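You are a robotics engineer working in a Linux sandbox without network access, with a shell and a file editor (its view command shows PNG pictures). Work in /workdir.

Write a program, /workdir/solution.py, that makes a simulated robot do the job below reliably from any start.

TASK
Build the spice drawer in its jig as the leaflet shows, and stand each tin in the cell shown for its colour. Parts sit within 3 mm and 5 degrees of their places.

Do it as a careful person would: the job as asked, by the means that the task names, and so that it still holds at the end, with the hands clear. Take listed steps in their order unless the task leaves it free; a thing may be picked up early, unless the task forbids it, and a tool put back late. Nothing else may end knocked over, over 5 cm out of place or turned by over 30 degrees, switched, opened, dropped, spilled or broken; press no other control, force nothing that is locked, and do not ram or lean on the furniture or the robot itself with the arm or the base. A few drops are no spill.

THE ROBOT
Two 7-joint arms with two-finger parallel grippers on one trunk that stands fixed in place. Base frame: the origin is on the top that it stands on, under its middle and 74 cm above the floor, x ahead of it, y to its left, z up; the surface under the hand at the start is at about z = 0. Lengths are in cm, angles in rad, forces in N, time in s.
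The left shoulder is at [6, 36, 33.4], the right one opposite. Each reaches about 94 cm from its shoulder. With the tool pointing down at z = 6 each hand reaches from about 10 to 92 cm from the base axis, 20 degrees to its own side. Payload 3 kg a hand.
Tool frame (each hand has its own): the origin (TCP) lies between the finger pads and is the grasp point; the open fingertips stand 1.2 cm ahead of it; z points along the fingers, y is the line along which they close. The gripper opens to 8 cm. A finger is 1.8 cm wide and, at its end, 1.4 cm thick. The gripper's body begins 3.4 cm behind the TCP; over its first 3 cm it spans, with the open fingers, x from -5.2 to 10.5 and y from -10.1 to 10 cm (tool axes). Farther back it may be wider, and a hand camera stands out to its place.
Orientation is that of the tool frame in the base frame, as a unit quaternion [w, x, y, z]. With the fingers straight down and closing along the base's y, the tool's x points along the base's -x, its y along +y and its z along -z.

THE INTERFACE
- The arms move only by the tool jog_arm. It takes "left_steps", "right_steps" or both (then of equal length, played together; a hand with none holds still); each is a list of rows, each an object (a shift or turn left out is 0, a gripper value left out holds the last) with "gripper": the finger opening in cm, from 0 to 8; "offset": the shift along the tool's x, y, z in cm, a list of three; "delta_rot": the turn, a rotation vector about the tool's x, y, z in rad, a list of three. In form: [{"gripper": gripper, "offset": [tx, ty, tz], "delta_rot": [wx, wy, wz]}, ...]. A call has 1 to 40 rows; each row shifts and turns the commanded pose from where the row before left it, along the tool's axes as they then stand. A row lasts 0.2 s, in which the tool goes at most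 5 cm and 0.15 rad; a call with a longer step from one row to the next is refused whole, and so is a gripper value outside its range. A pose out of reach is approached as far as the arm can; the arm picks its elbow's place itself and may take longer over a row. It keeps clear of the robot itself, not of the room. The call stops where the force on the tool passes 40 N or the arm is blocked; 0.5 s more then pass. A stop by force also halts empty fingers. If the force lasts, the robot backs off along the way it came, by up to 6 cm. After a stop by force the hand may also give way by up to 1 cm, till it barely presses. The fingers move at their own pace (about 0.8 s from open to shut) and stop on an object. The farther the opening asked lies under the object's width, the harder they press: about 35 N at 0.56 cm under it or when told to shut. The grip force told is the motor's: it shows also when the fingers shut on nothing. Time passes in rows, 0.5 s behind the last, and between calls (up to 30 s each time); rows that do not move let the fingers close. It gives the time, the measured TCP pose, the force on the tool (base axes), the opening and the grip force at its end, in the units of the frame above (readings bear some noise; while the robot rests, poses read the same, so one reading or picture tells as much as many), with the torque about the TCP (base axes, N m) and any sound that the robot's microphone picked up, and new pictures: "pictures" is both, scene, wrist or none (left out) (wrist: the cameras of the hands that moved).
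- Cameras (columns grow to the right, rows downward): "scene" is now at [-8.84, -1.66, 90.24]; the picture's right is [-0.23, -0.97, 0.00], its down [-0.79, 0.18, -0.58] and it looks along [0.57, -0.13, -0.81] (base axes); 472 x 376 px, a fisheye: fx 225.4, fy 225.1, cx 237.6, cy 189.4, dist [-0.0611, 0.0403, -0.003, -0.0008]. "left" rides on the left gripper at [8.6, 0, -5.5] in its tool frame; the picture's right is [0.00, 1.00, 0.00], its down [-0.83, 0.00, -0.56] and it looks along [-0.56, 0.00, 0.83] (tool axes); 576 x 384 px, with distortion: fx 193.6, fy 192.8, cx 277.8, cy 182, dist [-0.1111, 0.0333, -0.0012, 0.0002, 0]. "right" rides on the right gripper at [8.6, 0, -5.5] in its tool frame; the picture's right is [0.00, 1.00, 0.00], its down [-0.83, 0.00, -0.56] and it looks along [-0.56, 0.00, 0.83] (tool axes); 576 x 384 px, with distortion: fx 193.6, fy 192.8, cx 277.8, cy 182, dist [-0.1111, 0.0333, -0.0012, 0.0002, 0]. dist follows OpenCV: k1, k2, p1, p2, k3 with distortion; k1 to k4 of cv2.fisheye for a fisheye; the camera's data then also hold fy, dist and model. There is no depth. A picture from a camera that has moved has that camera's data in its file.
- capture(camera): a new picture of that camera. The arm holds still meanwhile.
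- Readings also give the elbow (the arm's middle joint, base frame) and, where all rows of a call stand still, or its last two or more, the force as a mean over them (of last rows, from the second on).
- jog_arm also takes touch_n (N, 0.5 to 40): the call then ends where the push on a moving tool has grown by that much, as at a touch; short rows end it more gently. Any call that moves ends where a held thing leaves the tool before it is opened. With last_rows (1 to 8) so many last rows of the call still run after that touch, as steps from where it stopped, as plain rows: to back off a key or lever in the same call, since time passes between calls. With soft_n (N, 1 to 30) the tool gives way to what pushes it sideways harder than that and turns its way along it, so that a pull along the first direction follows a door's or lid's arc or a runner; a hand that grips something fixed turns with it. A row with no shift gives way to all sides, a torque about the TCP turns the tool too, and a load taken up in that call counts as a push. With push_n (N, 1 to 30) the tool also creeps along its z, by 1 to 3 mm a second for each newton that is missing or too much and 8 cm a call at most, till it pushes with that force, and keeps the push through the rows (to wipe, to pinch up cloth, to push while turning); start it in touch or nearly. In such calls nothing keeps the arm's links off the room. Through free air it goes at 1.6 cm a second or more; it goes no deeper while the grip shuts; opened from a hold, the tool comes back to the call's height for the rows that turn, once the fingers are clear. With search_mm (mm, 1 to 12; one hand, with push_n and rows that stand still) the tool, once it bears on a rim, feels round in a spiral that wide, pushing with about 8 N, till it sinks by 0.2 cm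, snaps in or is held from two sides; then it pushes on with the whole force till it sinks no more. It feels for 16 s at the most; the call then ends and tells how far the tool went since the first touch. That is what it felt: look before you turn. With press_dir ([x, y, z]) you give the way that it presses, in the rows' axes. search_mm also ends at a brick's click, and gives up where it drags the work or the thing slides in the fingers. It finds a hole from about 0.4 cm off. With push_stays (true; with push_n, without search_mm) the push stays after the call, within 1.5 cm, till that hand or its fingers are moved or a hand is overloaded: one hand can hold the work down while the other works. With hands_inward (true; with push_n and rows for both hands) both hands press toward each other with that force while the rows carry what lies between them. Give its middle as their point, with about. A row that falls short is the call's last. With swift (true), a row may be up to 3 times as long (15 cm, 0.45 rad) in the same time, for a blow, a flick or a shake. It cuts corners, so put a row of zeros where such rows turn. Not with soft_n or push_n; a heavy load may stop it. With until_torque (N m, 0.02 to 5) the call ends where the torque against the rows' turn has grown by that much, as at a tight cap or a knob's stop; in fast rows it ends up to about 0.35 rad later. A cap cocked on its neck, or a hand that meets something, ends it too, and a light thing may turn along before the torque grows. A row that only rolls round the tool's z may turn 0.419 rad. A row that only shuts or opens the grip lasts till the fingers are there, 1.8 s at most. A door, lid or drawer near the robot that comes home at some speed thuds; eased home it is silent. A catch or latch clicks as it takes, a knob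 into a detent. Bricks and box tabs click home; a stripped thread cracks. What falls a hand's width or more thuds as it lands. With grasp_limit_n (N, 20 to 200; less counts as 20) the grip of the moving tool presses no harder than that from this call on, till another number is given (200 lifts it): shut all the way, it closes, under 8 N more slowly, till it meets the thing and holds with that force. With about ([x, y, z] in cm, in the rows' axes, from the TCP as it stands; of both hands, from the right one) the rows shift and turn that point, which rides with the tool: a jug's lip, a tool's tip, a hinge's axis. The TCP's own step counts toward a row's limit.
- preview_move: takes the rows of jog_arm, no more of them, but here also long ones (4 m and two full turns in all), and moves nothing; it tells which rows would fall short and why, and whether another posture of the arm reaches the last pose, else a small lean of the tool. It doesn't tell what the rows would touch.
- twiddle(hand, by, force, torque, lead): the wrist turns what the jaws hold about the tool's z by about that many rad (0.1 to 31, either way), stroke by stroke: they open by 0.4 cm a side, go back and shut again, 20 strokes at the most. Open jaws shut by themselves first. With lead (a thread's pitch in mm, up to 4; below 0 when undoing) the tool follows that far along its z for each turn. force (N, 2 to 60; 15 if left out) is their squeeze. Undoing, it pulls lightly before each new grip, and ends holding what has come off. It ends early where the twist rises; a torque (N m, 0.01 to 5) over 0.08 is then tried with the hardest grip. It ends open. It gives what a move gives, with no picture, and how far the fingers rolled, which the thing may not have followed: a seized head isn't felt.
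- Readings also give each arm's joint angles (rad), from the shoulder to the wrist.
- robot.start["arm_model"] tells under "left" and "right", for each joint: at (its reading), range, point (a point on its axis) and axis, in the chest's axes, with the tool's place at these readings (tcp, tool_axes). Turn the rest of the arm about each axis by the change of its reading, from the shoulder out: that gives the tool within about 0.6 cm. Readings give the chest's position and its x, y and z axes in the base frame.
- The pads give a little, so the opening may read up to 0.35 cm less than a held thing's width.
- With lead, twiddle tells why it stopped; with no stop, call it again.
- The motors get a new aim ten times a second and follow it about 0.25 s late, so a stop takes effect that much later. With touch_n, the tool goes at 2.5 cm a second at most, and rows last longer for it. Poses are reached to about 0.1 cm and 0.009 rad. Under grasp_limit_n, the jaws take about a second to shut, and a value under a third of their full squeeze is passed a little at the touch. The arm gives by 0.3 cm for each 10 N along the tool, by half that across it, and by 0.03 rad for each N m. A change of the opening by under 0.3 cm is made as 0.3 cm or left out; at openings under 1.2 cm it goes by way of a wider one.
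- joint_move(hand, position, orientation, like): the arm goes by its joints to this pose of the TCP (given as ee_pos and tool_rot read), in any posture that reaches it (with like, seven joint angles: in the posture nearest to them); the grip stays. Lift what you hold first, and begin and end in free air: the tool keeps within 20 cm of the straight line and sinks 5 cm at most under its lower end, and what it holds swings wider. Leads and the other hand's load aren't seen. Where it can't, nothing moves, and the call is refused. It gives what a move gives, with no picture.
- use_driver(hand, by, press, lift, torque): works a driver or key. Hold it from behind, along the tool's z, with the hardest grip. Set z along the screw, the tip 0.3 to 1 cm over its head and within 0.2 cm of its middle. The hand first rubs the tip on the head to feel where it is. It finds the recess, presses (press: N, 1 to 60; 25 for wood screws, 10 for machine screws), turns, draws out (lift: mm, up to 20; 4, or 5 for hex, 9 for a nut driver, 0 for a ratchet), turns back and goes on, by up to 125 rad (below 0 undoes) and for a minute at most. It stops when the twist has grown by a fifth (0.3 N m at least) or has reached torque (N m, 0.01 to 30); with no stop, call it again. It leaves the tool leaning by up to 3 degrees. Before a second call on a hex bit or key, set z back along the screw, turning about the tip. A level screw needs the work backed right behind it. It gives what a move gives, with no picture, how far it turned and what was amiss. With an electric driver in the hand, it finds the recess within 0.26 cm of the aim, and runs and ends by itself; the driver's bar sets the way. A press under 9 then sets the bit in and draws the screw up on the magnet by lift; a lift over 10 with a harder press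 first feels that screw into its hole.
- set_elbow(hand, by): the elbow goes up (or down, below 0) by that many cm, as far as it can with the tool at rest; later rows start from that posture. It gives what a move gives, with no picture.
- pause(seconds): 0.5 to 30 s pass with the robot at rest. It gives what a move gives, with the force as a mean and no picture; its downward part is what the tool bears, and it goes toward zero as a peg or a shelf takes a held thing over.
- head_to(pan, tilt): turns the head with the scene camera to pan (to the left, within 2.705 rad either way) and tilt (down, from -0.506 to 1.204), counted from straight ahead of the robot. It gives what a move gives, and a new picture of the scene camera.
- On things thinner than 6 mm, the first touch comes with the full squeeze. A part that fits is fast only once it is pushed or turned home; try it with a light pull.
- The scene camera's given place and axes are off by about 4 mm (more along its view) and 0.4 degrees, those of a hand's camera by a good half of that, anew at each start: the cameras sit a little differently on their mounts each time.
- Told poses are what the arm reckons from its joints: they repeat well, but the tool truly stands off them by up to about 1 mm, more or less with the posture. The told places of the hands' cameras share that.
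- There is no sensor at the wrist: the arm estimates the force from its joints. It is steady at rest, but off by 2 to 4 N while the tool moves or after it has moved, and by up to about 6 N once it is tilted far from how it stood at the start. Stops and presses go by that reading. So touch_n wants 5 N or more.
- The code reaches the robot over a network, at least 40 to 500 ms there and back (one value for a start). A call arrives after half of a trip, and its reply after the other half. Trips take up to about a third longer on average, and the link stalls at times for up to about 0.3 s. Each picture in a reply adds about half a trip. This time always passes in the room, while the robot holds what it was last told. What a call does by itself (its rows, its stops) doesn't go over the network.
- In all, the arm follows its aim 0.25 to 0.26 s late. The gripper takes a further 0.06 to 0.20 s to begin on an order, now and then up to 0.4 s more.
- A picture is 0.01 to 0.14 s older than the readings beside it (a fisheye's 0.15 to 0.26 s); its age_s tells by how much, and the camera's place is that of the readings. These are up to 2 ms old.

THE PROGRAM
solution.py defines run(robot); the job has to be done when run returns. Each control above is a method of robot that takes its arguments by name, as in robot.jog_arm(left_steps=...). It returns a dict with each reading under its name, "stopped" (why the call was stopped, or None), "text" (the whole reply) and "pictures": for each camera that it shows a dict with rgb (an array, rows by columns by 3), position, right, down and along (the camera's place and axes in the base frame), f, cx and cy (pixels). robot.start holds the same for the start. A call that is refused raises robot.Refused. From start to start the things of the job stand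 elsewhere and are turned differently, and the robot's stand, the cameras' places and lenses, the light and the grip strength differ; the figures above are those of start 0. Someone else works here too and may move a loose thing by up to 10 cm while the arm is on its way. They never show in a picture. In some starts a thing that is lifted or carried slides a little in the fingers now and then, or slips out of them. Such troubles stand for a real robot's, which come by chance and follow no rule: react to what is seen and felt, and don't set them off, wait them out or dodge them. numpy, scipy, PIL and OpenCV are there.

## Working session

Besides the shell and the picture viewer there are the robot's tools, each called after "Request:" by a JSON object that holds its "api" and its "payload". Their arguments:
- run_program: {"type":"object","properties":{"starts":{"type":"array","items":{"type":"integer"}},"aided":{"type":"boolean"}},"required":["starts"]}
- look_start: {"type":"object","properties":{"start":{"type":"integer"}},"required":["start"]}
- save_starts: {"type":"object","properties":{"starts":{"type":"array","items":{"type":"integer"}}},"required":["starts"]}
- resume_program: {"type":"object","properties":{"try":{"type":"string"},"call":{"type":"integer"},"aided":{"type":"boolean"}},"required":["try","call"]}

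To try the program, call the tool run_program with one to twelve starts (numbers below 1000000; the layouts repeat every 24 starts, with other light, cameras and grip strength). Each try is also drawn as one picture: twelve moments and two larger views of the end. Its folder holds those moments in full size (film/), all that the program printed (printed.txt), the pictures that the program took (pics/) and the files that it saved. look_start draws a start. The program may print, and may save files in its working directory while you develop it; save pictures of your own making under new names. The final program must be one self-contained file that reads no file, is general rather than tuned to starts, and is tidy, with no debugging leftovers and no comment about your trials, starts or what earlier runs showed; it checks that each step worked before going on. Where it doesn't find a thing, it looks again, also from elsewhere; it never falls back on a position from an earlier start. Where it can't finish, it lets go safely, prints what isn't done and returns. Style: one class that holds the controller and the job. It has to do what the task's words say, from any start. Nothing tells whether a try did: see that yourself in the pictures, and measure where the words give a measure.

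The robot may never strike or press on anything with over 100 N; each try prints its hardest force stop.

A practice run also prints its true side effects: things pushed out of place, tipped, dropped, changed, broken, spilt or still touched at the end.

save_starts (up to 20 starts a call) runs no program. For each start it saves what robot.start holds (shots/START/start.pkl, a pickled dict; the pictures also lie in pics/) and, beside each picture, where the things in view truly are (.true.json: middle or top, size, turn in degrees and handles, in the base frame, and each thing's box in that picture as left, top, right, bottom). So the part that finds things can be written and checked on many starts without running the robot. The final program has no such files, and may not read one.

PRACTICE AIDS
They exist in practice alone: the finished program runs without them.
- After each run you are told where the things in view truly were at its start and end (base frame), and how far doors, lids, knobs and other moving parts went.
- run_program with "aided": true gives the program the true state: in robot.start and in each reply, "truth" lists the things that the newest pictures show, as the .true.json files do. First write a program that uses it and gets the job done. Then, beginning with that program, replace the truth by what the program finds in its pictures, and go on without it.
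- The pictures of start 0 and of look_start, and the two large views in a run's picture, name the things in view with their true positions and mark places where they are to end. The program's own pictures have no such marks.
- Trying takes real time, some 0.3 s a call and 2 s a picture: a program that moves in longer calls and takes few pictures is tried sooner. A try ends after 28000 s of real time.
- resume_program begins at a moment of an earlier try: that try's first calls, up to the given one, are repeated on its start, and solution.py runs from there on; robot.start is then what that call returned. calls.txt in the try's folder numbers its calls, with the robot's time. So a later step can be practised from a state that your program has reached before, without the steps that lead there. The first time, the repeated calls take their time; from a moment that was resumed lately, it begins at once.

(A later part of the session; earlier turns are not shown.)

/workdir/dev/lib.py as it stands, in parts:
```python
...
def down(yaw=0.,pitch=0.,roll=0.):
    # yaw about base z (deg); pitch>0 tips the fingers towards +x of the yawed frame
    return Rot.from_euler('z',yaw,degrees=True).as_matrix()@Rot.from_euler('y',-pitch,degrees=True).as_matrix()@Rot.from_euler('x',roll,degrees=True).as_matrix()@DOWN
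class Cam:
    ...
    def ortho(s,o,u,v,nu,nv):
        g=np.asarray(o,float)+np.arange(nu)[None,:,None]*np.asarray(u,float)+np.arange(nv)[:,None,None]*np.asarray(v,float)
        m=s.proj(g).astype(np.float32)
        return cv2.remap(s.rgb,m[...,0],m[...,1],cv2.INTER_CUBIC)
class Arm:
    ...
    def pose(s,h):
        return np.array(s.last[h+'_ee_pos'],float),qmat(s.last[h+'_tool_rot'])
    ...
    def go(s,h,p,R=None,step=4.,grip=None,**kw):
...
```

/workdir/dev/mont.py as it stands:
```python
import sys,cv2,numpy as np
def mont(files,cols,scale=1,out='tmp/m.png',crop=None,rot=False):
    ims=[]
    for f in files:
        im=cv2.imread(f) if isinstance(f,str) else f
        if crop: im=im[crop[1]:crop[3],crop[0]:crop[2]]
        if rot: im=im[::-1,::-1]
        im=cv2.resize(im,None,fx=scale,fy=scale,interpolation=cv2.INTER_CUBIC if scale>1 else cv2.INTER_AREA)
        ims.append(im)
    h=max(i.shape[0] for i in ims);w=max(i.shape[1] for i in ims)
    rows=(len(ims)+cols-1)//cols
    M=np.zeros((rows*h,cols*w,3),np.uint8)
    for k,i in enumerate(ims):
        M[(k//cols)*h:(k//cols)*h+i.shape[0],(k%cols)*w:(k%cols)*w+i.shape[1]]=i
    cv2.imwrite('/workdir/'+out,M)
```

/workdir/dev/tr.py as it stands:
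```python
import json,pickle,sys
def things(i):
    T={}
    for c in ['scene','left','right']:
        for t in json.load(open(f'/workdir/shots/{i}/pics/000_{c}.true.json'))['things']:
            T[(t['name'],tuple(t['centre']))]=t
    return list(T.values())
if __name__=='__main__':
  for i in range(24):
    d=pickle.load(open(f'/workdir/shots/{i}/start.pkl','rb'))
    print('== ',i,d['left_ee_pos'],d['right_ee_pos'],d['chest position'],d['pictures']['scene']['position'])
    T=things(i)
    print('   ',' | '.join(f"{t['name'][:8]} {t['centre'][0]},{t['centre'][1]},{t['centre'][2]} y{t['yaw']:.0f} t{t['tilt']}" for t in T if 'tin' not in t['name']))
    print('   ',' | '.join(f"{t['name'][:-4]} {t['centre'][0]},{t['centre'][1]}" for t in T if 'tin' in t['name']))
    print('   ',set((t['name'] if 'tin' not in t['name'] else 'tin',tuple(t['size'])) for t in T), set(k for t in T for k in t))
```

Request:
{"api": "run_program", "payload": {"starts": [0], "aided": true}}

```text
start 0: the program ran to its end; ended at 30 s after 25 calls; force stops 0; side effects: none; picture: runs/003_start0/film.png
truly, at the start (base frame, cm): drawer side middle [37.1, 38.5, 3.2], turned 0.0 degrees; drawer side middle [37.1, 42.2, 3.2], turned 0.0 degrees; drawer back middle [37.5, 45.9, 3.2], turned 0.0 degrees; long divider middle [37.5, 49.6, 2.4], turned 0.0 degrees; long divider middle [37.5, 53.3, 2.4], turned 0.0 degrees; short divider middle [29.0, 57.0, 2.4], turned 0.0 degrees; short divider middle [29.0, 60.7, 2.4], turned 0.0 degrees; short divider middle [45.9, 57.0, 2.4], turned 0.0 degrees; short divider middle [45.9, 60.7, 2.4], turned 0.0 degrees; paprika tin middle [32.3, -7.1, 3.5], turned -70.0 degrees; sage tin middle [9.0, -9.4, 3.5], turned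 18.0 degrees; turmeric tin middle [13.5, 5.2, 3.5], turned 129.0 degrees; pepper tin middle [22.1, -30.0, 3.5], turned -4.0 degrees; mace tin middle [36.5, -25.0, 3.5], turned 90.0 degrees; juniper tin middle [37.3, -18.2, 3.5], turned 11.0 degrees; salt tin middle [16.0, 21.6, 3.5], turned 71.0 degrees
truly, at the end (base frame, cm): drawer side middle [37.1, 38.5, 3.2], turned 0.0 degrees; drawer side middle [37.1, 42.2, 3.2], turned 0.0 degrees; drawer back middle [37.5, 45.9, 3.2], turned 0.0 degrees; long divider middle [37.5, 49.6, 2.4], turned 0.0 degrees; long divider middle [37.5, 53.3, 2.4], turned 0.0 degrees; short divider middle [29.0, 57.0, 2.4], turned 0.0 degrees; short divider middle [29.0, 60.7, 2.4], turned 0.0 degrees; short divider middle [45.9, 57.0, 2.4], turned 0.0 degrees; short divider middle [45.9, 60.7, 2.4], turned 0.0 degrees; paprika tin middle [32.3, -7.1, 3.5], turned -70.0 degrees; sage tin middle [9.0, -9.4, 3.5], turned 18.0 degrees; turmeric tin middle [13.5, 5.2, 3.5], turned 129.0 degrees; pepper tin middle [22.1, -30.0, 3.5], turned -4.0 degrees; mace tin middle [36.5, -25.0, 3.5], turned 90.0 degrees; juniper tin middle [37.3, -18.2, 3.5], turned 11.0 degrees; cloves tin middle [46.0, -5.7, 3.5], turned 130.0 degrees
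 0.4, -0.4] w 8.0
left go [42. 50. 22.] err [-0.01  0.05  0.02] [-0.0024  0.0022 -0.0014] t 20.4 F [-0.1, -0.3, 0.5] w 8.0
left go [38. 45. 14.] err [0.02 0.05 0.  ] [ 0.002 -0.004  0.002] t 22.1 F [0.2, -1.8, -0.5] w 8.0
left go [37. 42. 14.] err [ 0.02 -0.05 -0.04] [0.0042 0.0014 0.0028] t 25.4 F [1.0, -1.2, 0.4] w 8.0
left go [37. 55. 14.] err [ 0.06 -5.36 -0.07] [-0.0046 -0.0015 -1.302 ] t 29.4 F [-0.7, -1.3, -0.3] w 8.0
[{'name': 'drawer side', 'centre': [37.1, 38.5, 3.2], 'size': [20.8, 1.2, 5.2], 'yaw': 0.0, 'tilt': 0, 'foot_top_z': [0.6, 5.8]}, {'name': 'drawer side', 'centre': [37.1, 42.2, 3.2], 'size': [20.8, 1.2, 5.2], 'yaw': 0.0, 'tilt': 180, 'foot_top_z': [0.6, 5.8]}, {'name': 'drawer back', 'centre': [37.5, 45.9, 3.2], 'size': [30.5, 1.2, 5.2], 'yaw': 0.0, 'tilt': 0, 'foot_top_z': [0.6, 5.8]}, {'name': 'long divider', 'centre': [37.5, 49.6, 2.4], 'size': [30.5, 0.6, 3.6], 'yaw': 0.0, 'tilt': 0, 'foot_top_z': [0.6, 4.2]}, {'name': 'long divider', 'centre': [37.5, 53.3, 2.4], 'size': [30.5, 0.6, 3.6], 'yaw': 0.0, 'tilt': 0, 'foot_top_z': [0.6, 4.2]}, {'name': 'short divider', 'centre': [29.0, 57.0, 2.4], 'size': [13.4, 0.6, 3.6], 'yaw': 0.0, 'tilt': 0, 'foot_top_z': [0.6, 4.2]}, {'name': 'short divider', 'centre': [29.0, 60.7, 2.4], 'size': [13.4, 0.6, 3.6], 'yaw': 0.0, 'tilt': 0, 'foot_top_z': [0.6, 4.2]}, {'name': 'short divider', 'centre': [45.9, 57.0, 2.4], 'size': [13.4, 0.6, 3.6], 'yaw': 0.0, 'tilt': 0, 'foot_top_z': [0.6, 4.2]}, {'name': 'short divider', 'centre': [45.9, 60.7, 2.4], 'size': [13.4, 0.6, 3.6], 'yaw': 0.0, 'tilt': 0, 'foot_top_z': [0.6, 4.2]}, {'name': 'paprika tin', 'centre': [32.3, -7.1, 3.5], 'size': [4.6, 4.6, 6.9], 'yaw': -70.0, 'tilt': 0, 'foot_top_z': [0.0, 6.9]}, {'name': 'sage tin', 'centre': [9.0, -9.4, 3.5], 'size': [4.6, 4.6,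 6.9], 'yaw': 18.0, 'tilt': 0, 'foot_top_z': [0.0, 6.9]}, {'name': 'turmeric tin', 'centre': [13.5, 5.2, 3.5], 'size': [4.6, 4.6, 6.9], 'yaw': 129.0, 'tilt': 0, 'foot_top_z': [0.0, 6.9]}, {'name': 'pepper tin', 'centre': [22.1, -30.0, 3.5], 'size': [4.6, 4.6, 6.9], 'yaw': -4.0, 'tilt': 0, 'foot_top_z': [0.0, 6.9]}, {'name': 'mace tin', 'centre': [36.5, -25.0, 3.5], 'size': [4.6, 4.6, 6.9], 'yaw': 90.0, 'tilt': 0, 'foot_top_z': [0.0, 6.9]}, {'name': 'juniper tin', 'centre': [37.3, -18.2, 3.5], 'size': [4.6, 4.6, 6.9], 'yaw': 11.0, 'tilt': 0, 'foot_top_z': [0.0, 6.9]}, {'name': 'salt tin', 'centre': [16.0, 21.6, 3.5], 'size': [4.6, 4.6, 6.9], 'yaw': 71.0, 'tilt': 0, 'foot_top_z': [0.0, 6.9]}]
```

```bash
cd /workdir; ls -R runs/003_start0; cat runs/003_start0/calls.txt | cut -c1-200; cut -c1-400 runs/003_start0/printed.txt
```

```text
runs/003_start0:
calls.txt
film
film.png
pics
printed.txt
solution.py

runs/003_start0/film:
00_0s.png
01_6s.png
02_6s.png
03_17s.png
04_17s.png
05_22s.png
06_22s.png
07_29s.png
08_29s.png
09_30s.png
10_30s.png
11_30s.png

runs/003_start0/pics:
000_left.json
000_left.png
000_right.json
000_right.png
000_scene.json
000_scene.png
002_right.json
002_right.png
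004_right.json
004_right.png
006_right.json
006_right.png
009_right.json
009_right.png
011_right.json
011_right.png
013_right.json
013_right.png
016_right.json
016_right.png
018_right.json
018_right.png
020_left.json
020_left.png
023_left.json
023_left.png
025_left.json
025_left.png
028_left.json
028_left.png
029_scene.json
029_scene.png
1 1.2 s jog_arm
2 1.3 s capture
3 2.6 s jog_arm
4 2.8 s capture
5 4.8 s jog_arm
6 5.0 s capture
7 6.3 s jog_arm
8 6.4 s capture
9 7.9 s jog_arm
10 8.0 s capture
11 11.1 s jog_arm
12 11.2 s capture
13 16.5 s jog_arm
14 16.7 s capture
15 18.8 s jog_arm
16 18.9 s capture
17 20.4 s jog_arm
18 20.6 s capture
19 22.1 s jog_arm
20 22.3 s capture
21 25.4 s jog_arm
22 25.5 s capture
23 29.4 s jog_arm
24 29.6 s capture
25 29.7 s capture
[{'name': 'drawer side', 'centre': [37.1, 38.5, 3.2], 'size': [20.8, 1.2, 5.2], 'yaw': 0.0, 'tilt': 0, 'foot_top_z': [0.6, 5.8]}, {'name': 'drawer side', 'centre': [37.1, 42.2, 3.2], 'size': [20.8, 1.2, 5.2], 'yaw': 0.0, 'tilt': 180, 'foot_top_z': [0.6, 5.8]}, {'name': 'drawer back', 'centre': [37.5, 45.9, 3.2], 'size': [30.5, 1.2, 5.2], 'yaw': 0.0, 'tilt': 0, 'foot_top_z': [0.6, 5.8]}, {'name': '
right go [50. 10. 25.] err [-0.01 -0.02  0.05] [-0.0007  0.0033  0.0039] t 1.2 F [2.2, 1.1, -0.2] w 8.0
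dict_keys(['stopped', 'text', 'taken', 'truth', 'pictures']) taken
right go [55. 17. 20.] err [0.04 0.01 0.  ] [ 0.0012 -0.001  -0.0038] t 2.6 F [2.3, -1.7, 0.3] w 8.0
right go [45. 17. 22.] err [-0.03  0.07  0.  ] [ 0.005  -0.0053  0.0052] t 4.8 F [0.5, 1.5, -0.1] w 8.0
right go [38. 17. 16.] err [-0.04 -0.06 -0.04] [-0.0059  0.0003 -0.0067] t 6.3 F [-3.4, 1.1, -0.6] w 8.0
right go [42. 10. 12.] err [0.09 0.02 0.03] [0.    0.004 0.   ] t 7.9 F [-1.5, 0.1, -0.5] w 8.0
right go [35. 15. 14.] err [ 0.02  0.   -0.05] [-0.0014 -0.0014  0.0071] t 11.1 F [-3.1, 2.4, -1.2] w 8.0
right go [35. 17. 14.] err [-0.04  0.01 -0.06] [ 0.0042  0.0014 -0.    ] t 16.5 F [-2.2, 1.1, -0.9] w 8.0
right go [ 45. -25.  30.] err [-6.14 24.75 -9.43] [ 0.0021  0.0104 -0.9335] t 18.8 F [-2.3, 0.4, -0.4] w 8.0
left go [42. 50. 22.] err [-0.01  0.05  0.02] [-0.0024  0.0022 -0.0014] t 20.4 F [-0.1, -0.3, 0.5] w 8.0
left go [38. 45. 14.] err [0.02 0.05 0.  ] [ 0.002 -0.004  0.002] t 22.1 F [0.2, -1.8, -0.5] w 8.0
left go [37. 42. 14.] err [ 0.02 -0.05 -0.04] [0.0042 0.0014 0.0028] t 25.4 F [1.0, -1.2, 0.4] w 8.0
left go [37. 55. 14.] err [ 0.06 -5.36 -0.07] [-0.0046 -0.0015 -1.302 ] t 29.4 F [-0.7, -1.3, -0.3] w 8.0
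[{'name': 'drawer side', 'centre': [37.1, 38.5, 3.2], 'size': [20.8, 1.2, 5.2], 'yaw': 0.0, 'tilt': 0, 'foot_top_z': [0.6, 5.8]}, {'name': 'drawer side', 'centre': [37.1, 42.2, 3.2], 'size': [20.8, 1.2, 5.2], 'yaw': 0.0, 'tilt': 180, 'foot_top_z': [0.6, 5.8]}, {'name': 'drawer back', 'centre': [37.5, 45.9, 3.2], 'size': [30.5, 1.2, 5.2], 'yaw': 0.0, 'tilt': 0, 'foot_top_z': [0.6, 5.8]}, {'name': '
```

View /workdir/runs/003_start0/film.png

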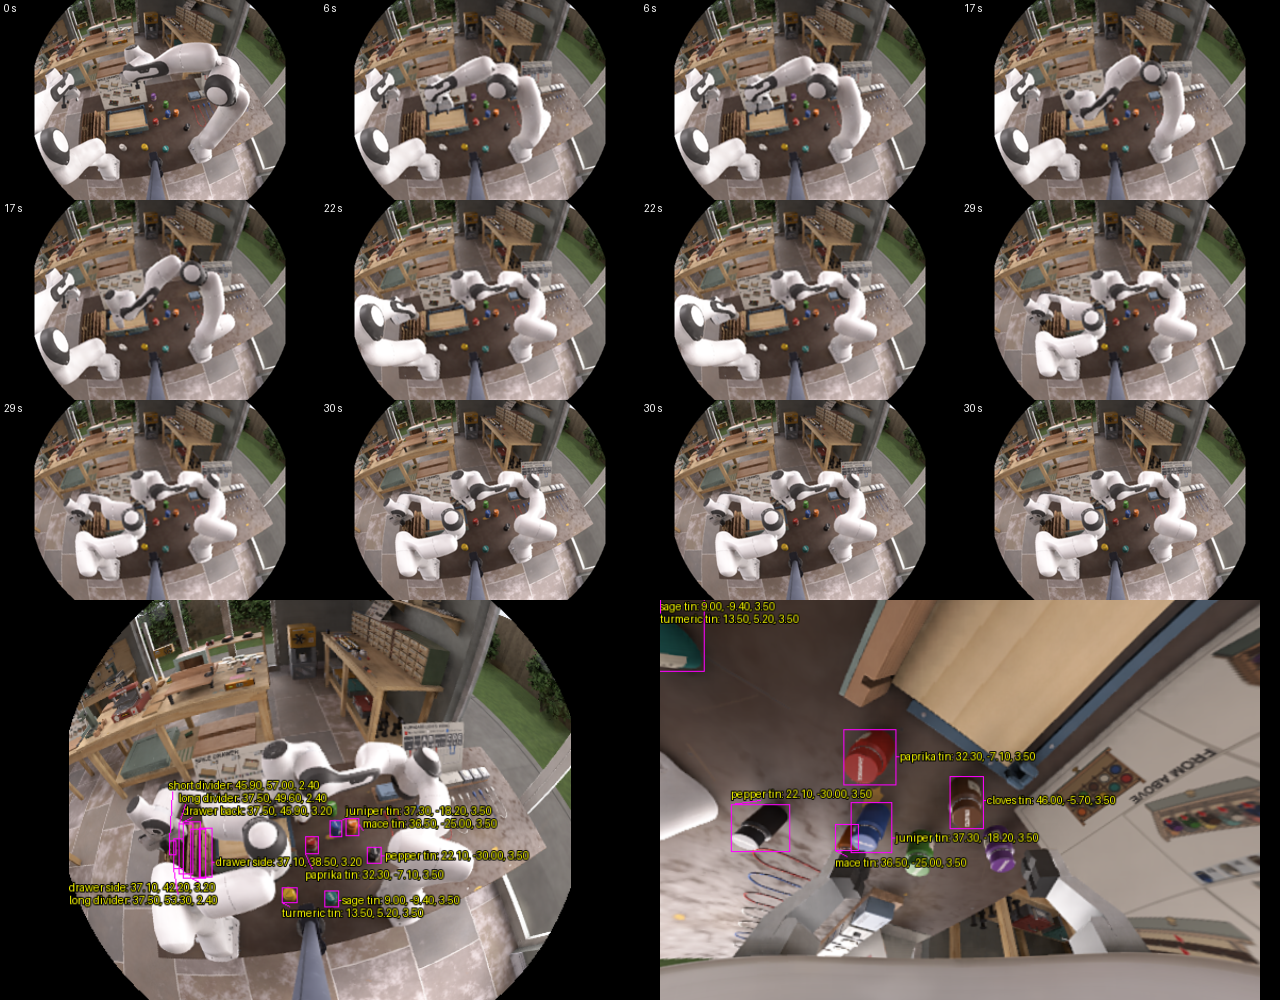

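```bash
cd /workdir; python3 -c "
import sys; sys.path.insert(0,'dev')
from mont import *
p='runs/003_start0/pics/'
mont([p+'004_right.png'],1,3,'tmp/m1.png',rot=True)
mont([p+x+'_right.png' for x in ['006','009','011','013']],2,1.7,'tmp/m2.png',rot=True)
mont([p+x+'_left.png' for x in ['020','023','025','028']],2,1.7,'tmp/m3.png',rot=True)
"
```

```text
(no output)
```

View /workdir/tmp/m1.png

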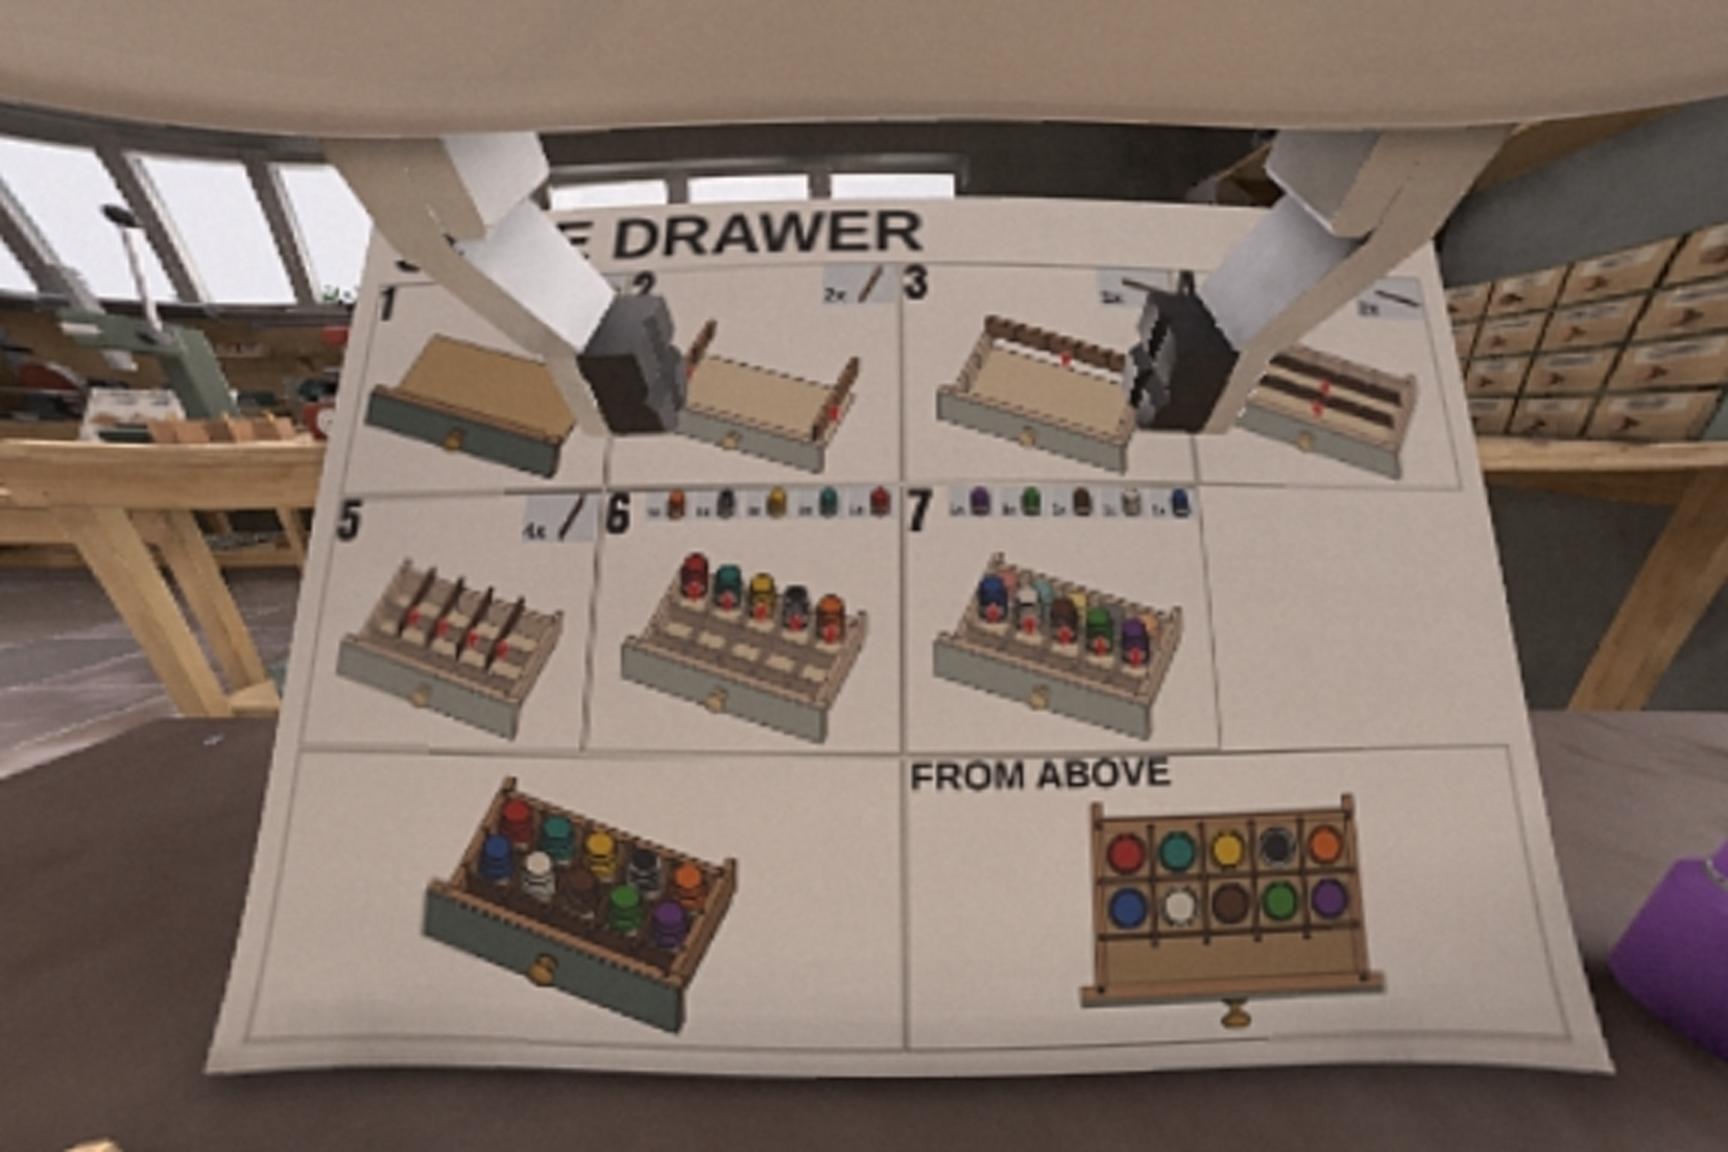

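View /workdir/tmp/m2.png

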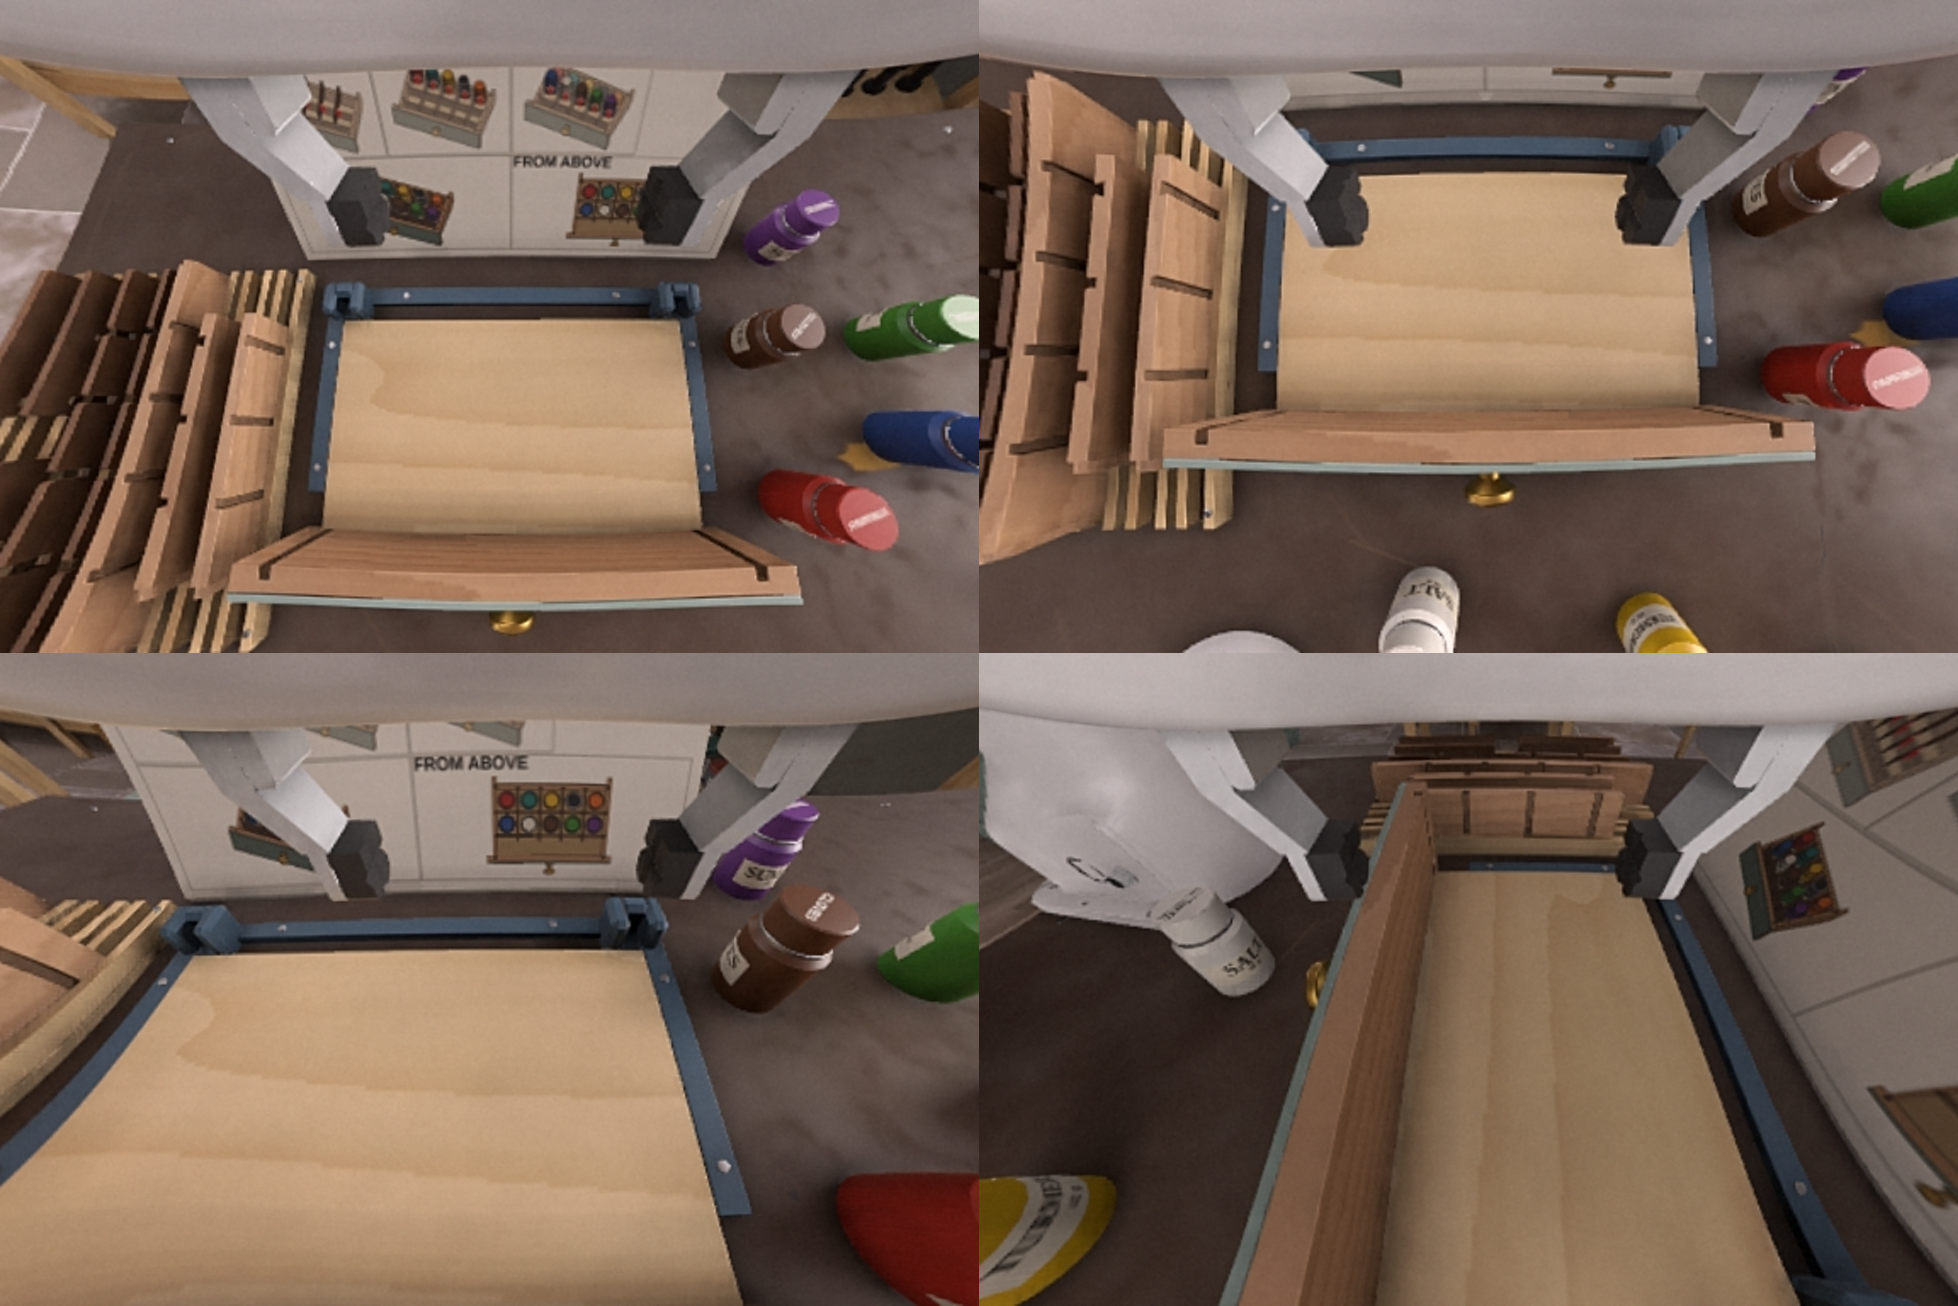

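View /workdir/tmp/m3.png

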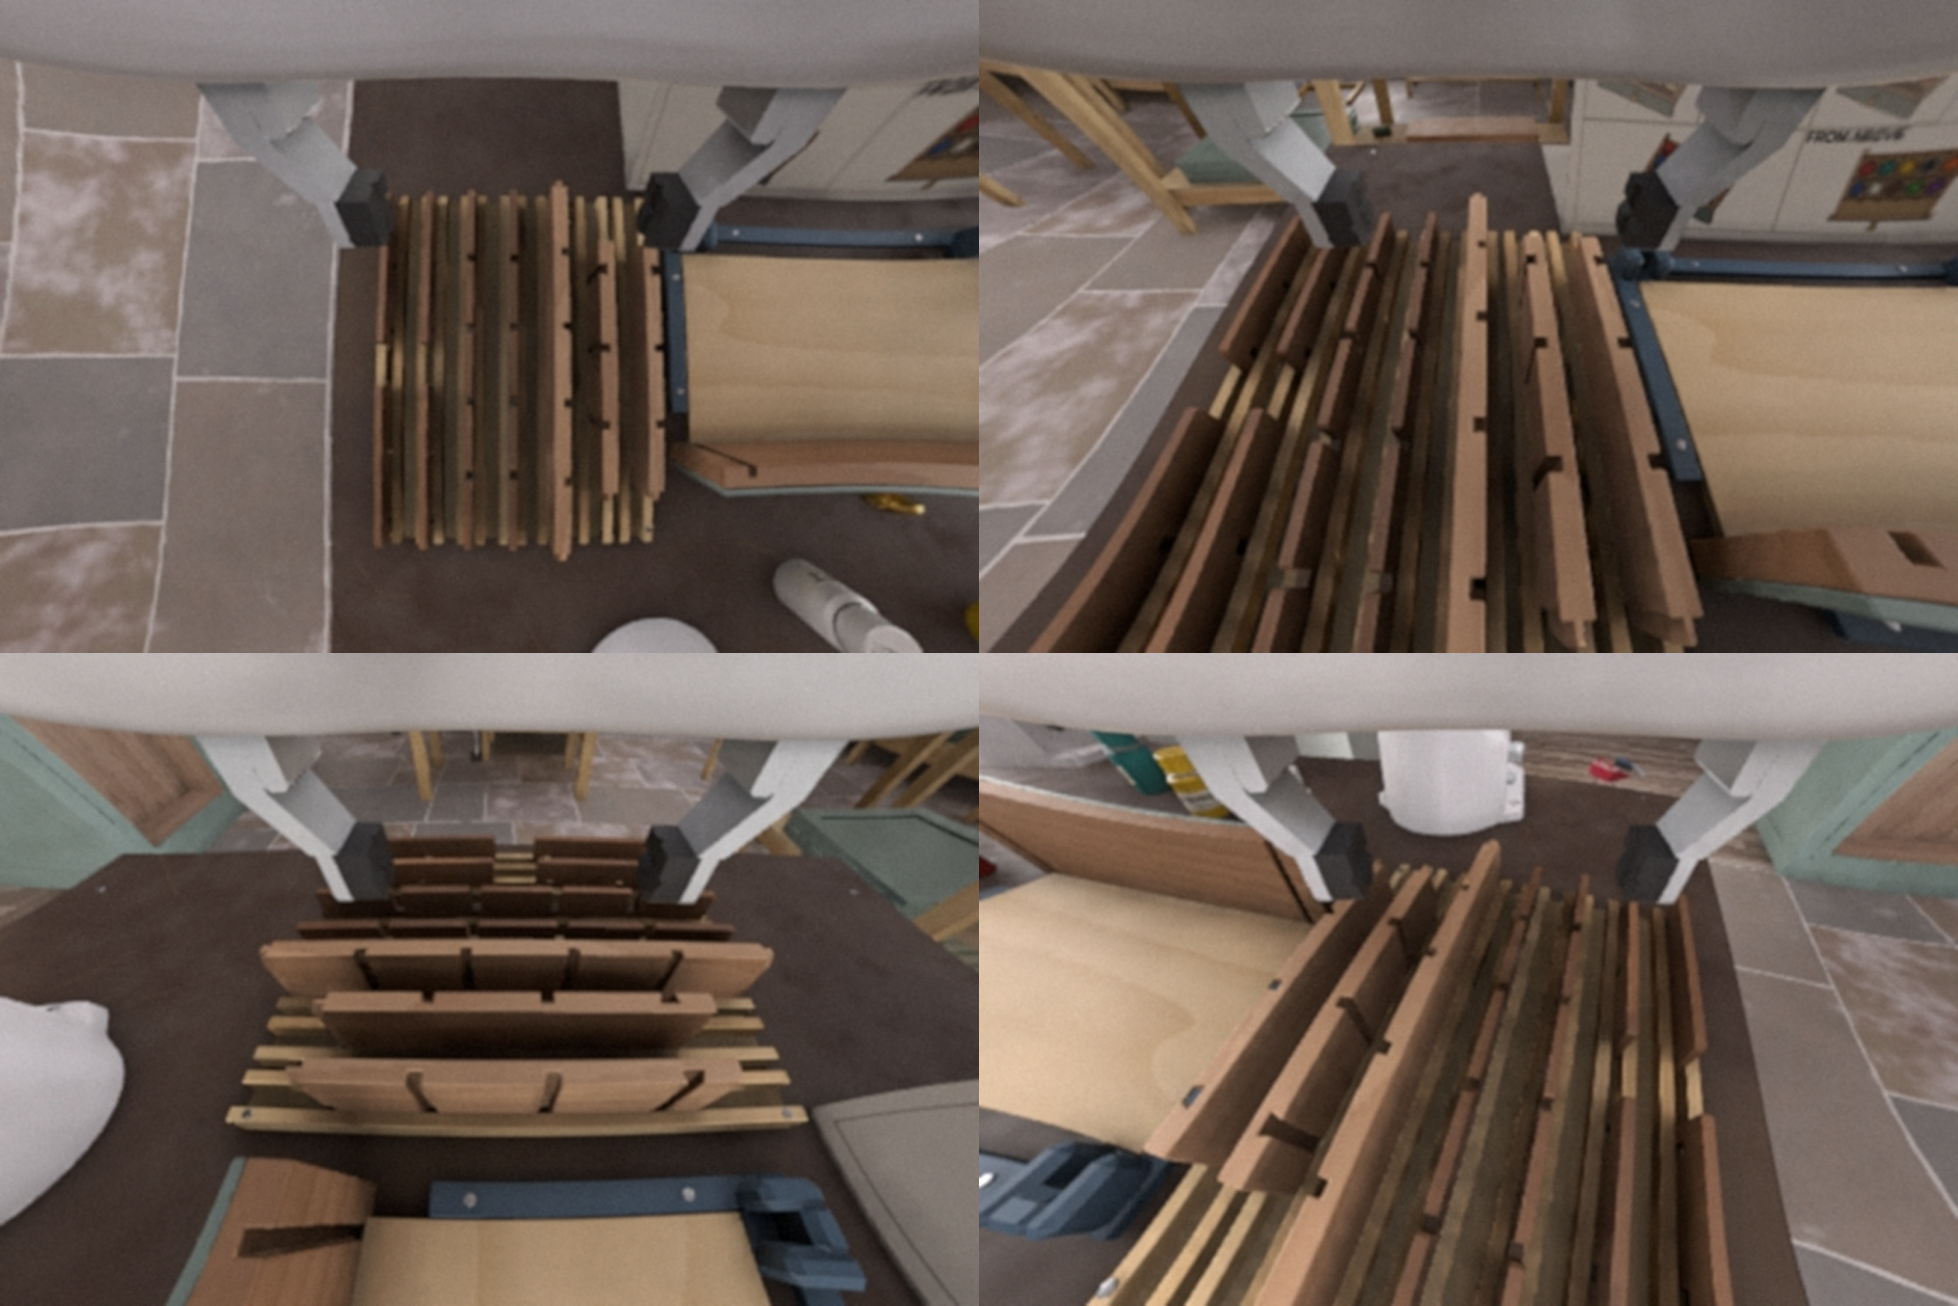

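```bash
cd /workdir; python3 - <<'E'
import sys; sys.path.insert(0,'dev')
from lib import *
from mont import *
from tr import things
ims=[]
for i in range(24):
    d=pickle.load(open(f'shots/{i}/start.pkl','rb'))
    s=[t for t in things(i) if t['name']=='drawer side'][0]['centre']
    dx,dy=s[0]-37.1,s[1]-38.5
    best=None
    for h in ['left','right']:
        c=Cam(d['pictures'][h])
        o=np.array([55.2+dx+5,10+dy,8.66]); 
        im=c.ortho(o+[0,5,0],[0,-.07,0],np.array([-.5,0,-.866])*.07,260,150)
        dd=np.linalg.norm(c.pos-o)
        if h=='right' or best is None: best=im
    c=Cam(d['pictures']['scene'])
    im2=c.ortho(o+[0,5,0],[0,-.07,0],np.array([-.5,0,-.866])*.07,260,150)
    c=Cam(d['pictures']['left'])
    im3=c.ortho(o+[0,5,0],[0,-.07,0],np.array([-.5,0,-.866])*.07,260,150)
    ims.append(np.vstack([best,im3])[...,::-1])
mont(ims,6,1,'tmp/m1.png')
E
```

```text
(no output)
```

View /workdir/tmp/m1.png

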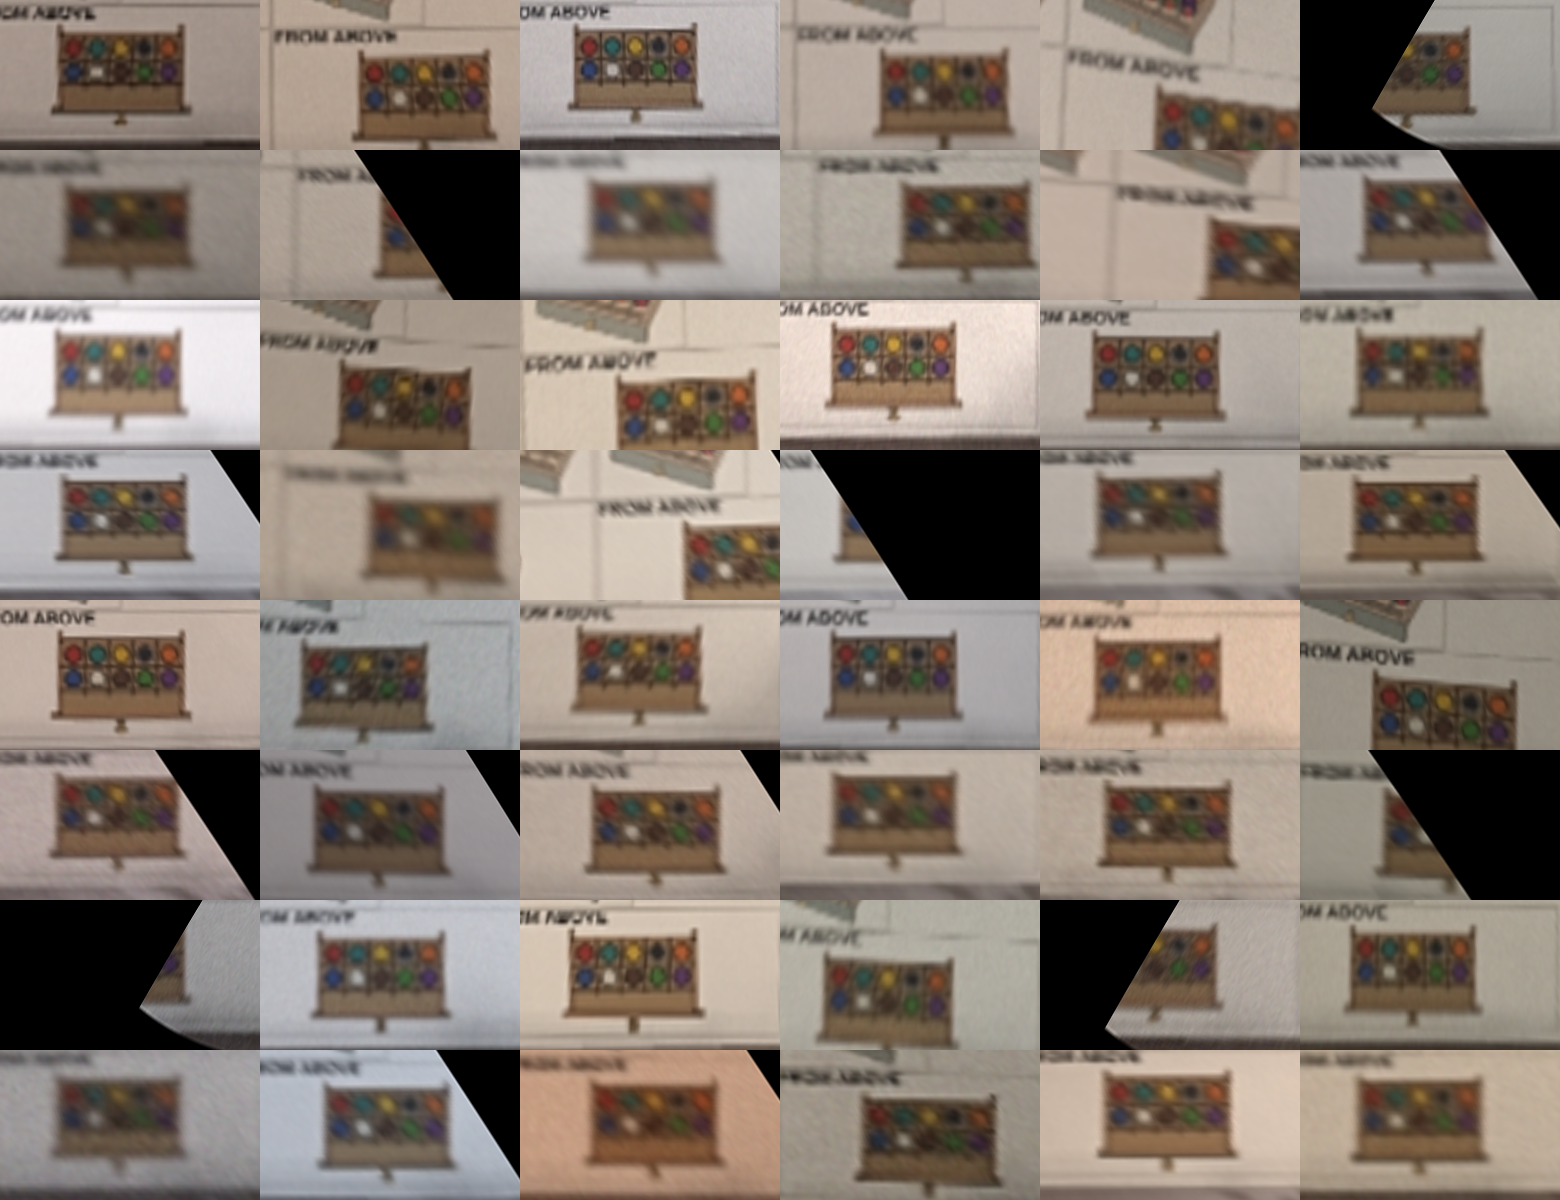

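```bash
cd /workdir; cat > dev/e2.py <<'E'
def camgo(A,h,cpos,yaw,pitch,**kw):
    R=down(yaw,pitch); p=np.array(cpos,float)-R@np.array([8.6,0,-5.5])
    r=A.go(h,p,R,pictures='wrist',**kw); print('   q',r[h+'_joint angles'],r[h+'_elbow']); return r
def run(robot):
    A=Arm(robot)
    r=A.go('right',[45,-40,30],down(0,0)); print(r['text'])
    rows=A.rows(*A.pose('left'),np.array([38.,-3,14]),down(120,0))
    r=robot.preview_move(left_steps=rows); print(r)
    h='left'
    # jig
    camgo(A,h,[37,-3.7,24],0,-25)
    camgo(A,h,[30,11,15],0,-25)
    camgo(A,h,[27,11,13],0,-15)
    camgo(A,h,[42,11,11],0,-10)
    camgo(A,h,[36,11,15],0,-40)
    camgo(A,h,[27,-18.5,13],0,-15)
    camgo(A,h,[42,-18.5,11],0,-10)
    camgo(A,h,[36,-18.5,15],0,-40)
    camgo(A,h,[37,-3.7,24],-90,-25)
    camgo(A,h,[29,-12,14],-90,-15)
    camgo(A,h,[44,-12,13],-90,-15)
    camgo(A,h,[44,14,13],-90,-15)
    camgo(A,h,[29,14,14],-90,-15)
    camgo(A,h,[38,0,16],-180,-5)
    camgo(A,h,[38,0,20],-90,0)
    # rack
    camgo(A,h,[37.5,45,18],-90,-10)
    camgo(A,h,[29,47,13],-90,0)
    camgo(A,h,[46,47,13],-90,0)
    camgo(A,h,[37.5,28,22],-90,-25)
    camgo(A,h,[37.5,28,22],0,-25)
    camgo(A,h,[26,22,14],0,-15)
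    camgo(A,h,[22,28,14],0,-10)
    camgo(A,h,[44,22,14],0,-15)
    camgo(A,h,[44,36,13],0,-15)
    camgo(A,h,[27,36,13],0,-15)
    camgo(A,h,[37.5,14,16],70,-5)
    # gripper
    A.go(h,[40,-3,12],down(0,0),pictures='wrist')
    for w in [6,4,3,2.4,1.8,1.2,0.6,0]:
        r=robot.jog_arm(left_steps=[{'gripper':w}],pictures='wrist'); A.last=r; print(w,r['left_width'],r['left_grasp_force'],r['time_s'])
    for w in [0,2,4,8]:
        r=robot.jog_arm(left_steps=[{'gripper':w}]); A.last=r
        A.go(h,[40,-3,4.5],down(0,0))
        r=A.go(h,[40,-3,0.5],down(0,0),step=0.1,touch_n=6); print(r['text'])
        A.go(h,[40,-3,4.5],down(0,0))
    A.go(h,[40,-3,12],down(0,0))
    A.go(h,[40,10,14],down(-90,0),grip=2.4)
    camgo(A,'right',[40,-25,22],45,0)
    camgo(A,'right',[40,-12,14],90,35)
    r=robot.jog_arm(left_steps=[{'gripper':8}]); robot.capture(camera='right')
    r=robot.jog_arm(left_steps=[{'gripper':4}]); robot.capture(camera='right')
    r=robot.jog_arm(left_steps=[{'gripper':0}]); robot.capture(camera='right')
    robot.capture(camera='scene')
E
cat dev/lib.py dev/e2.py > solution.py
```

```text
(no output)
```

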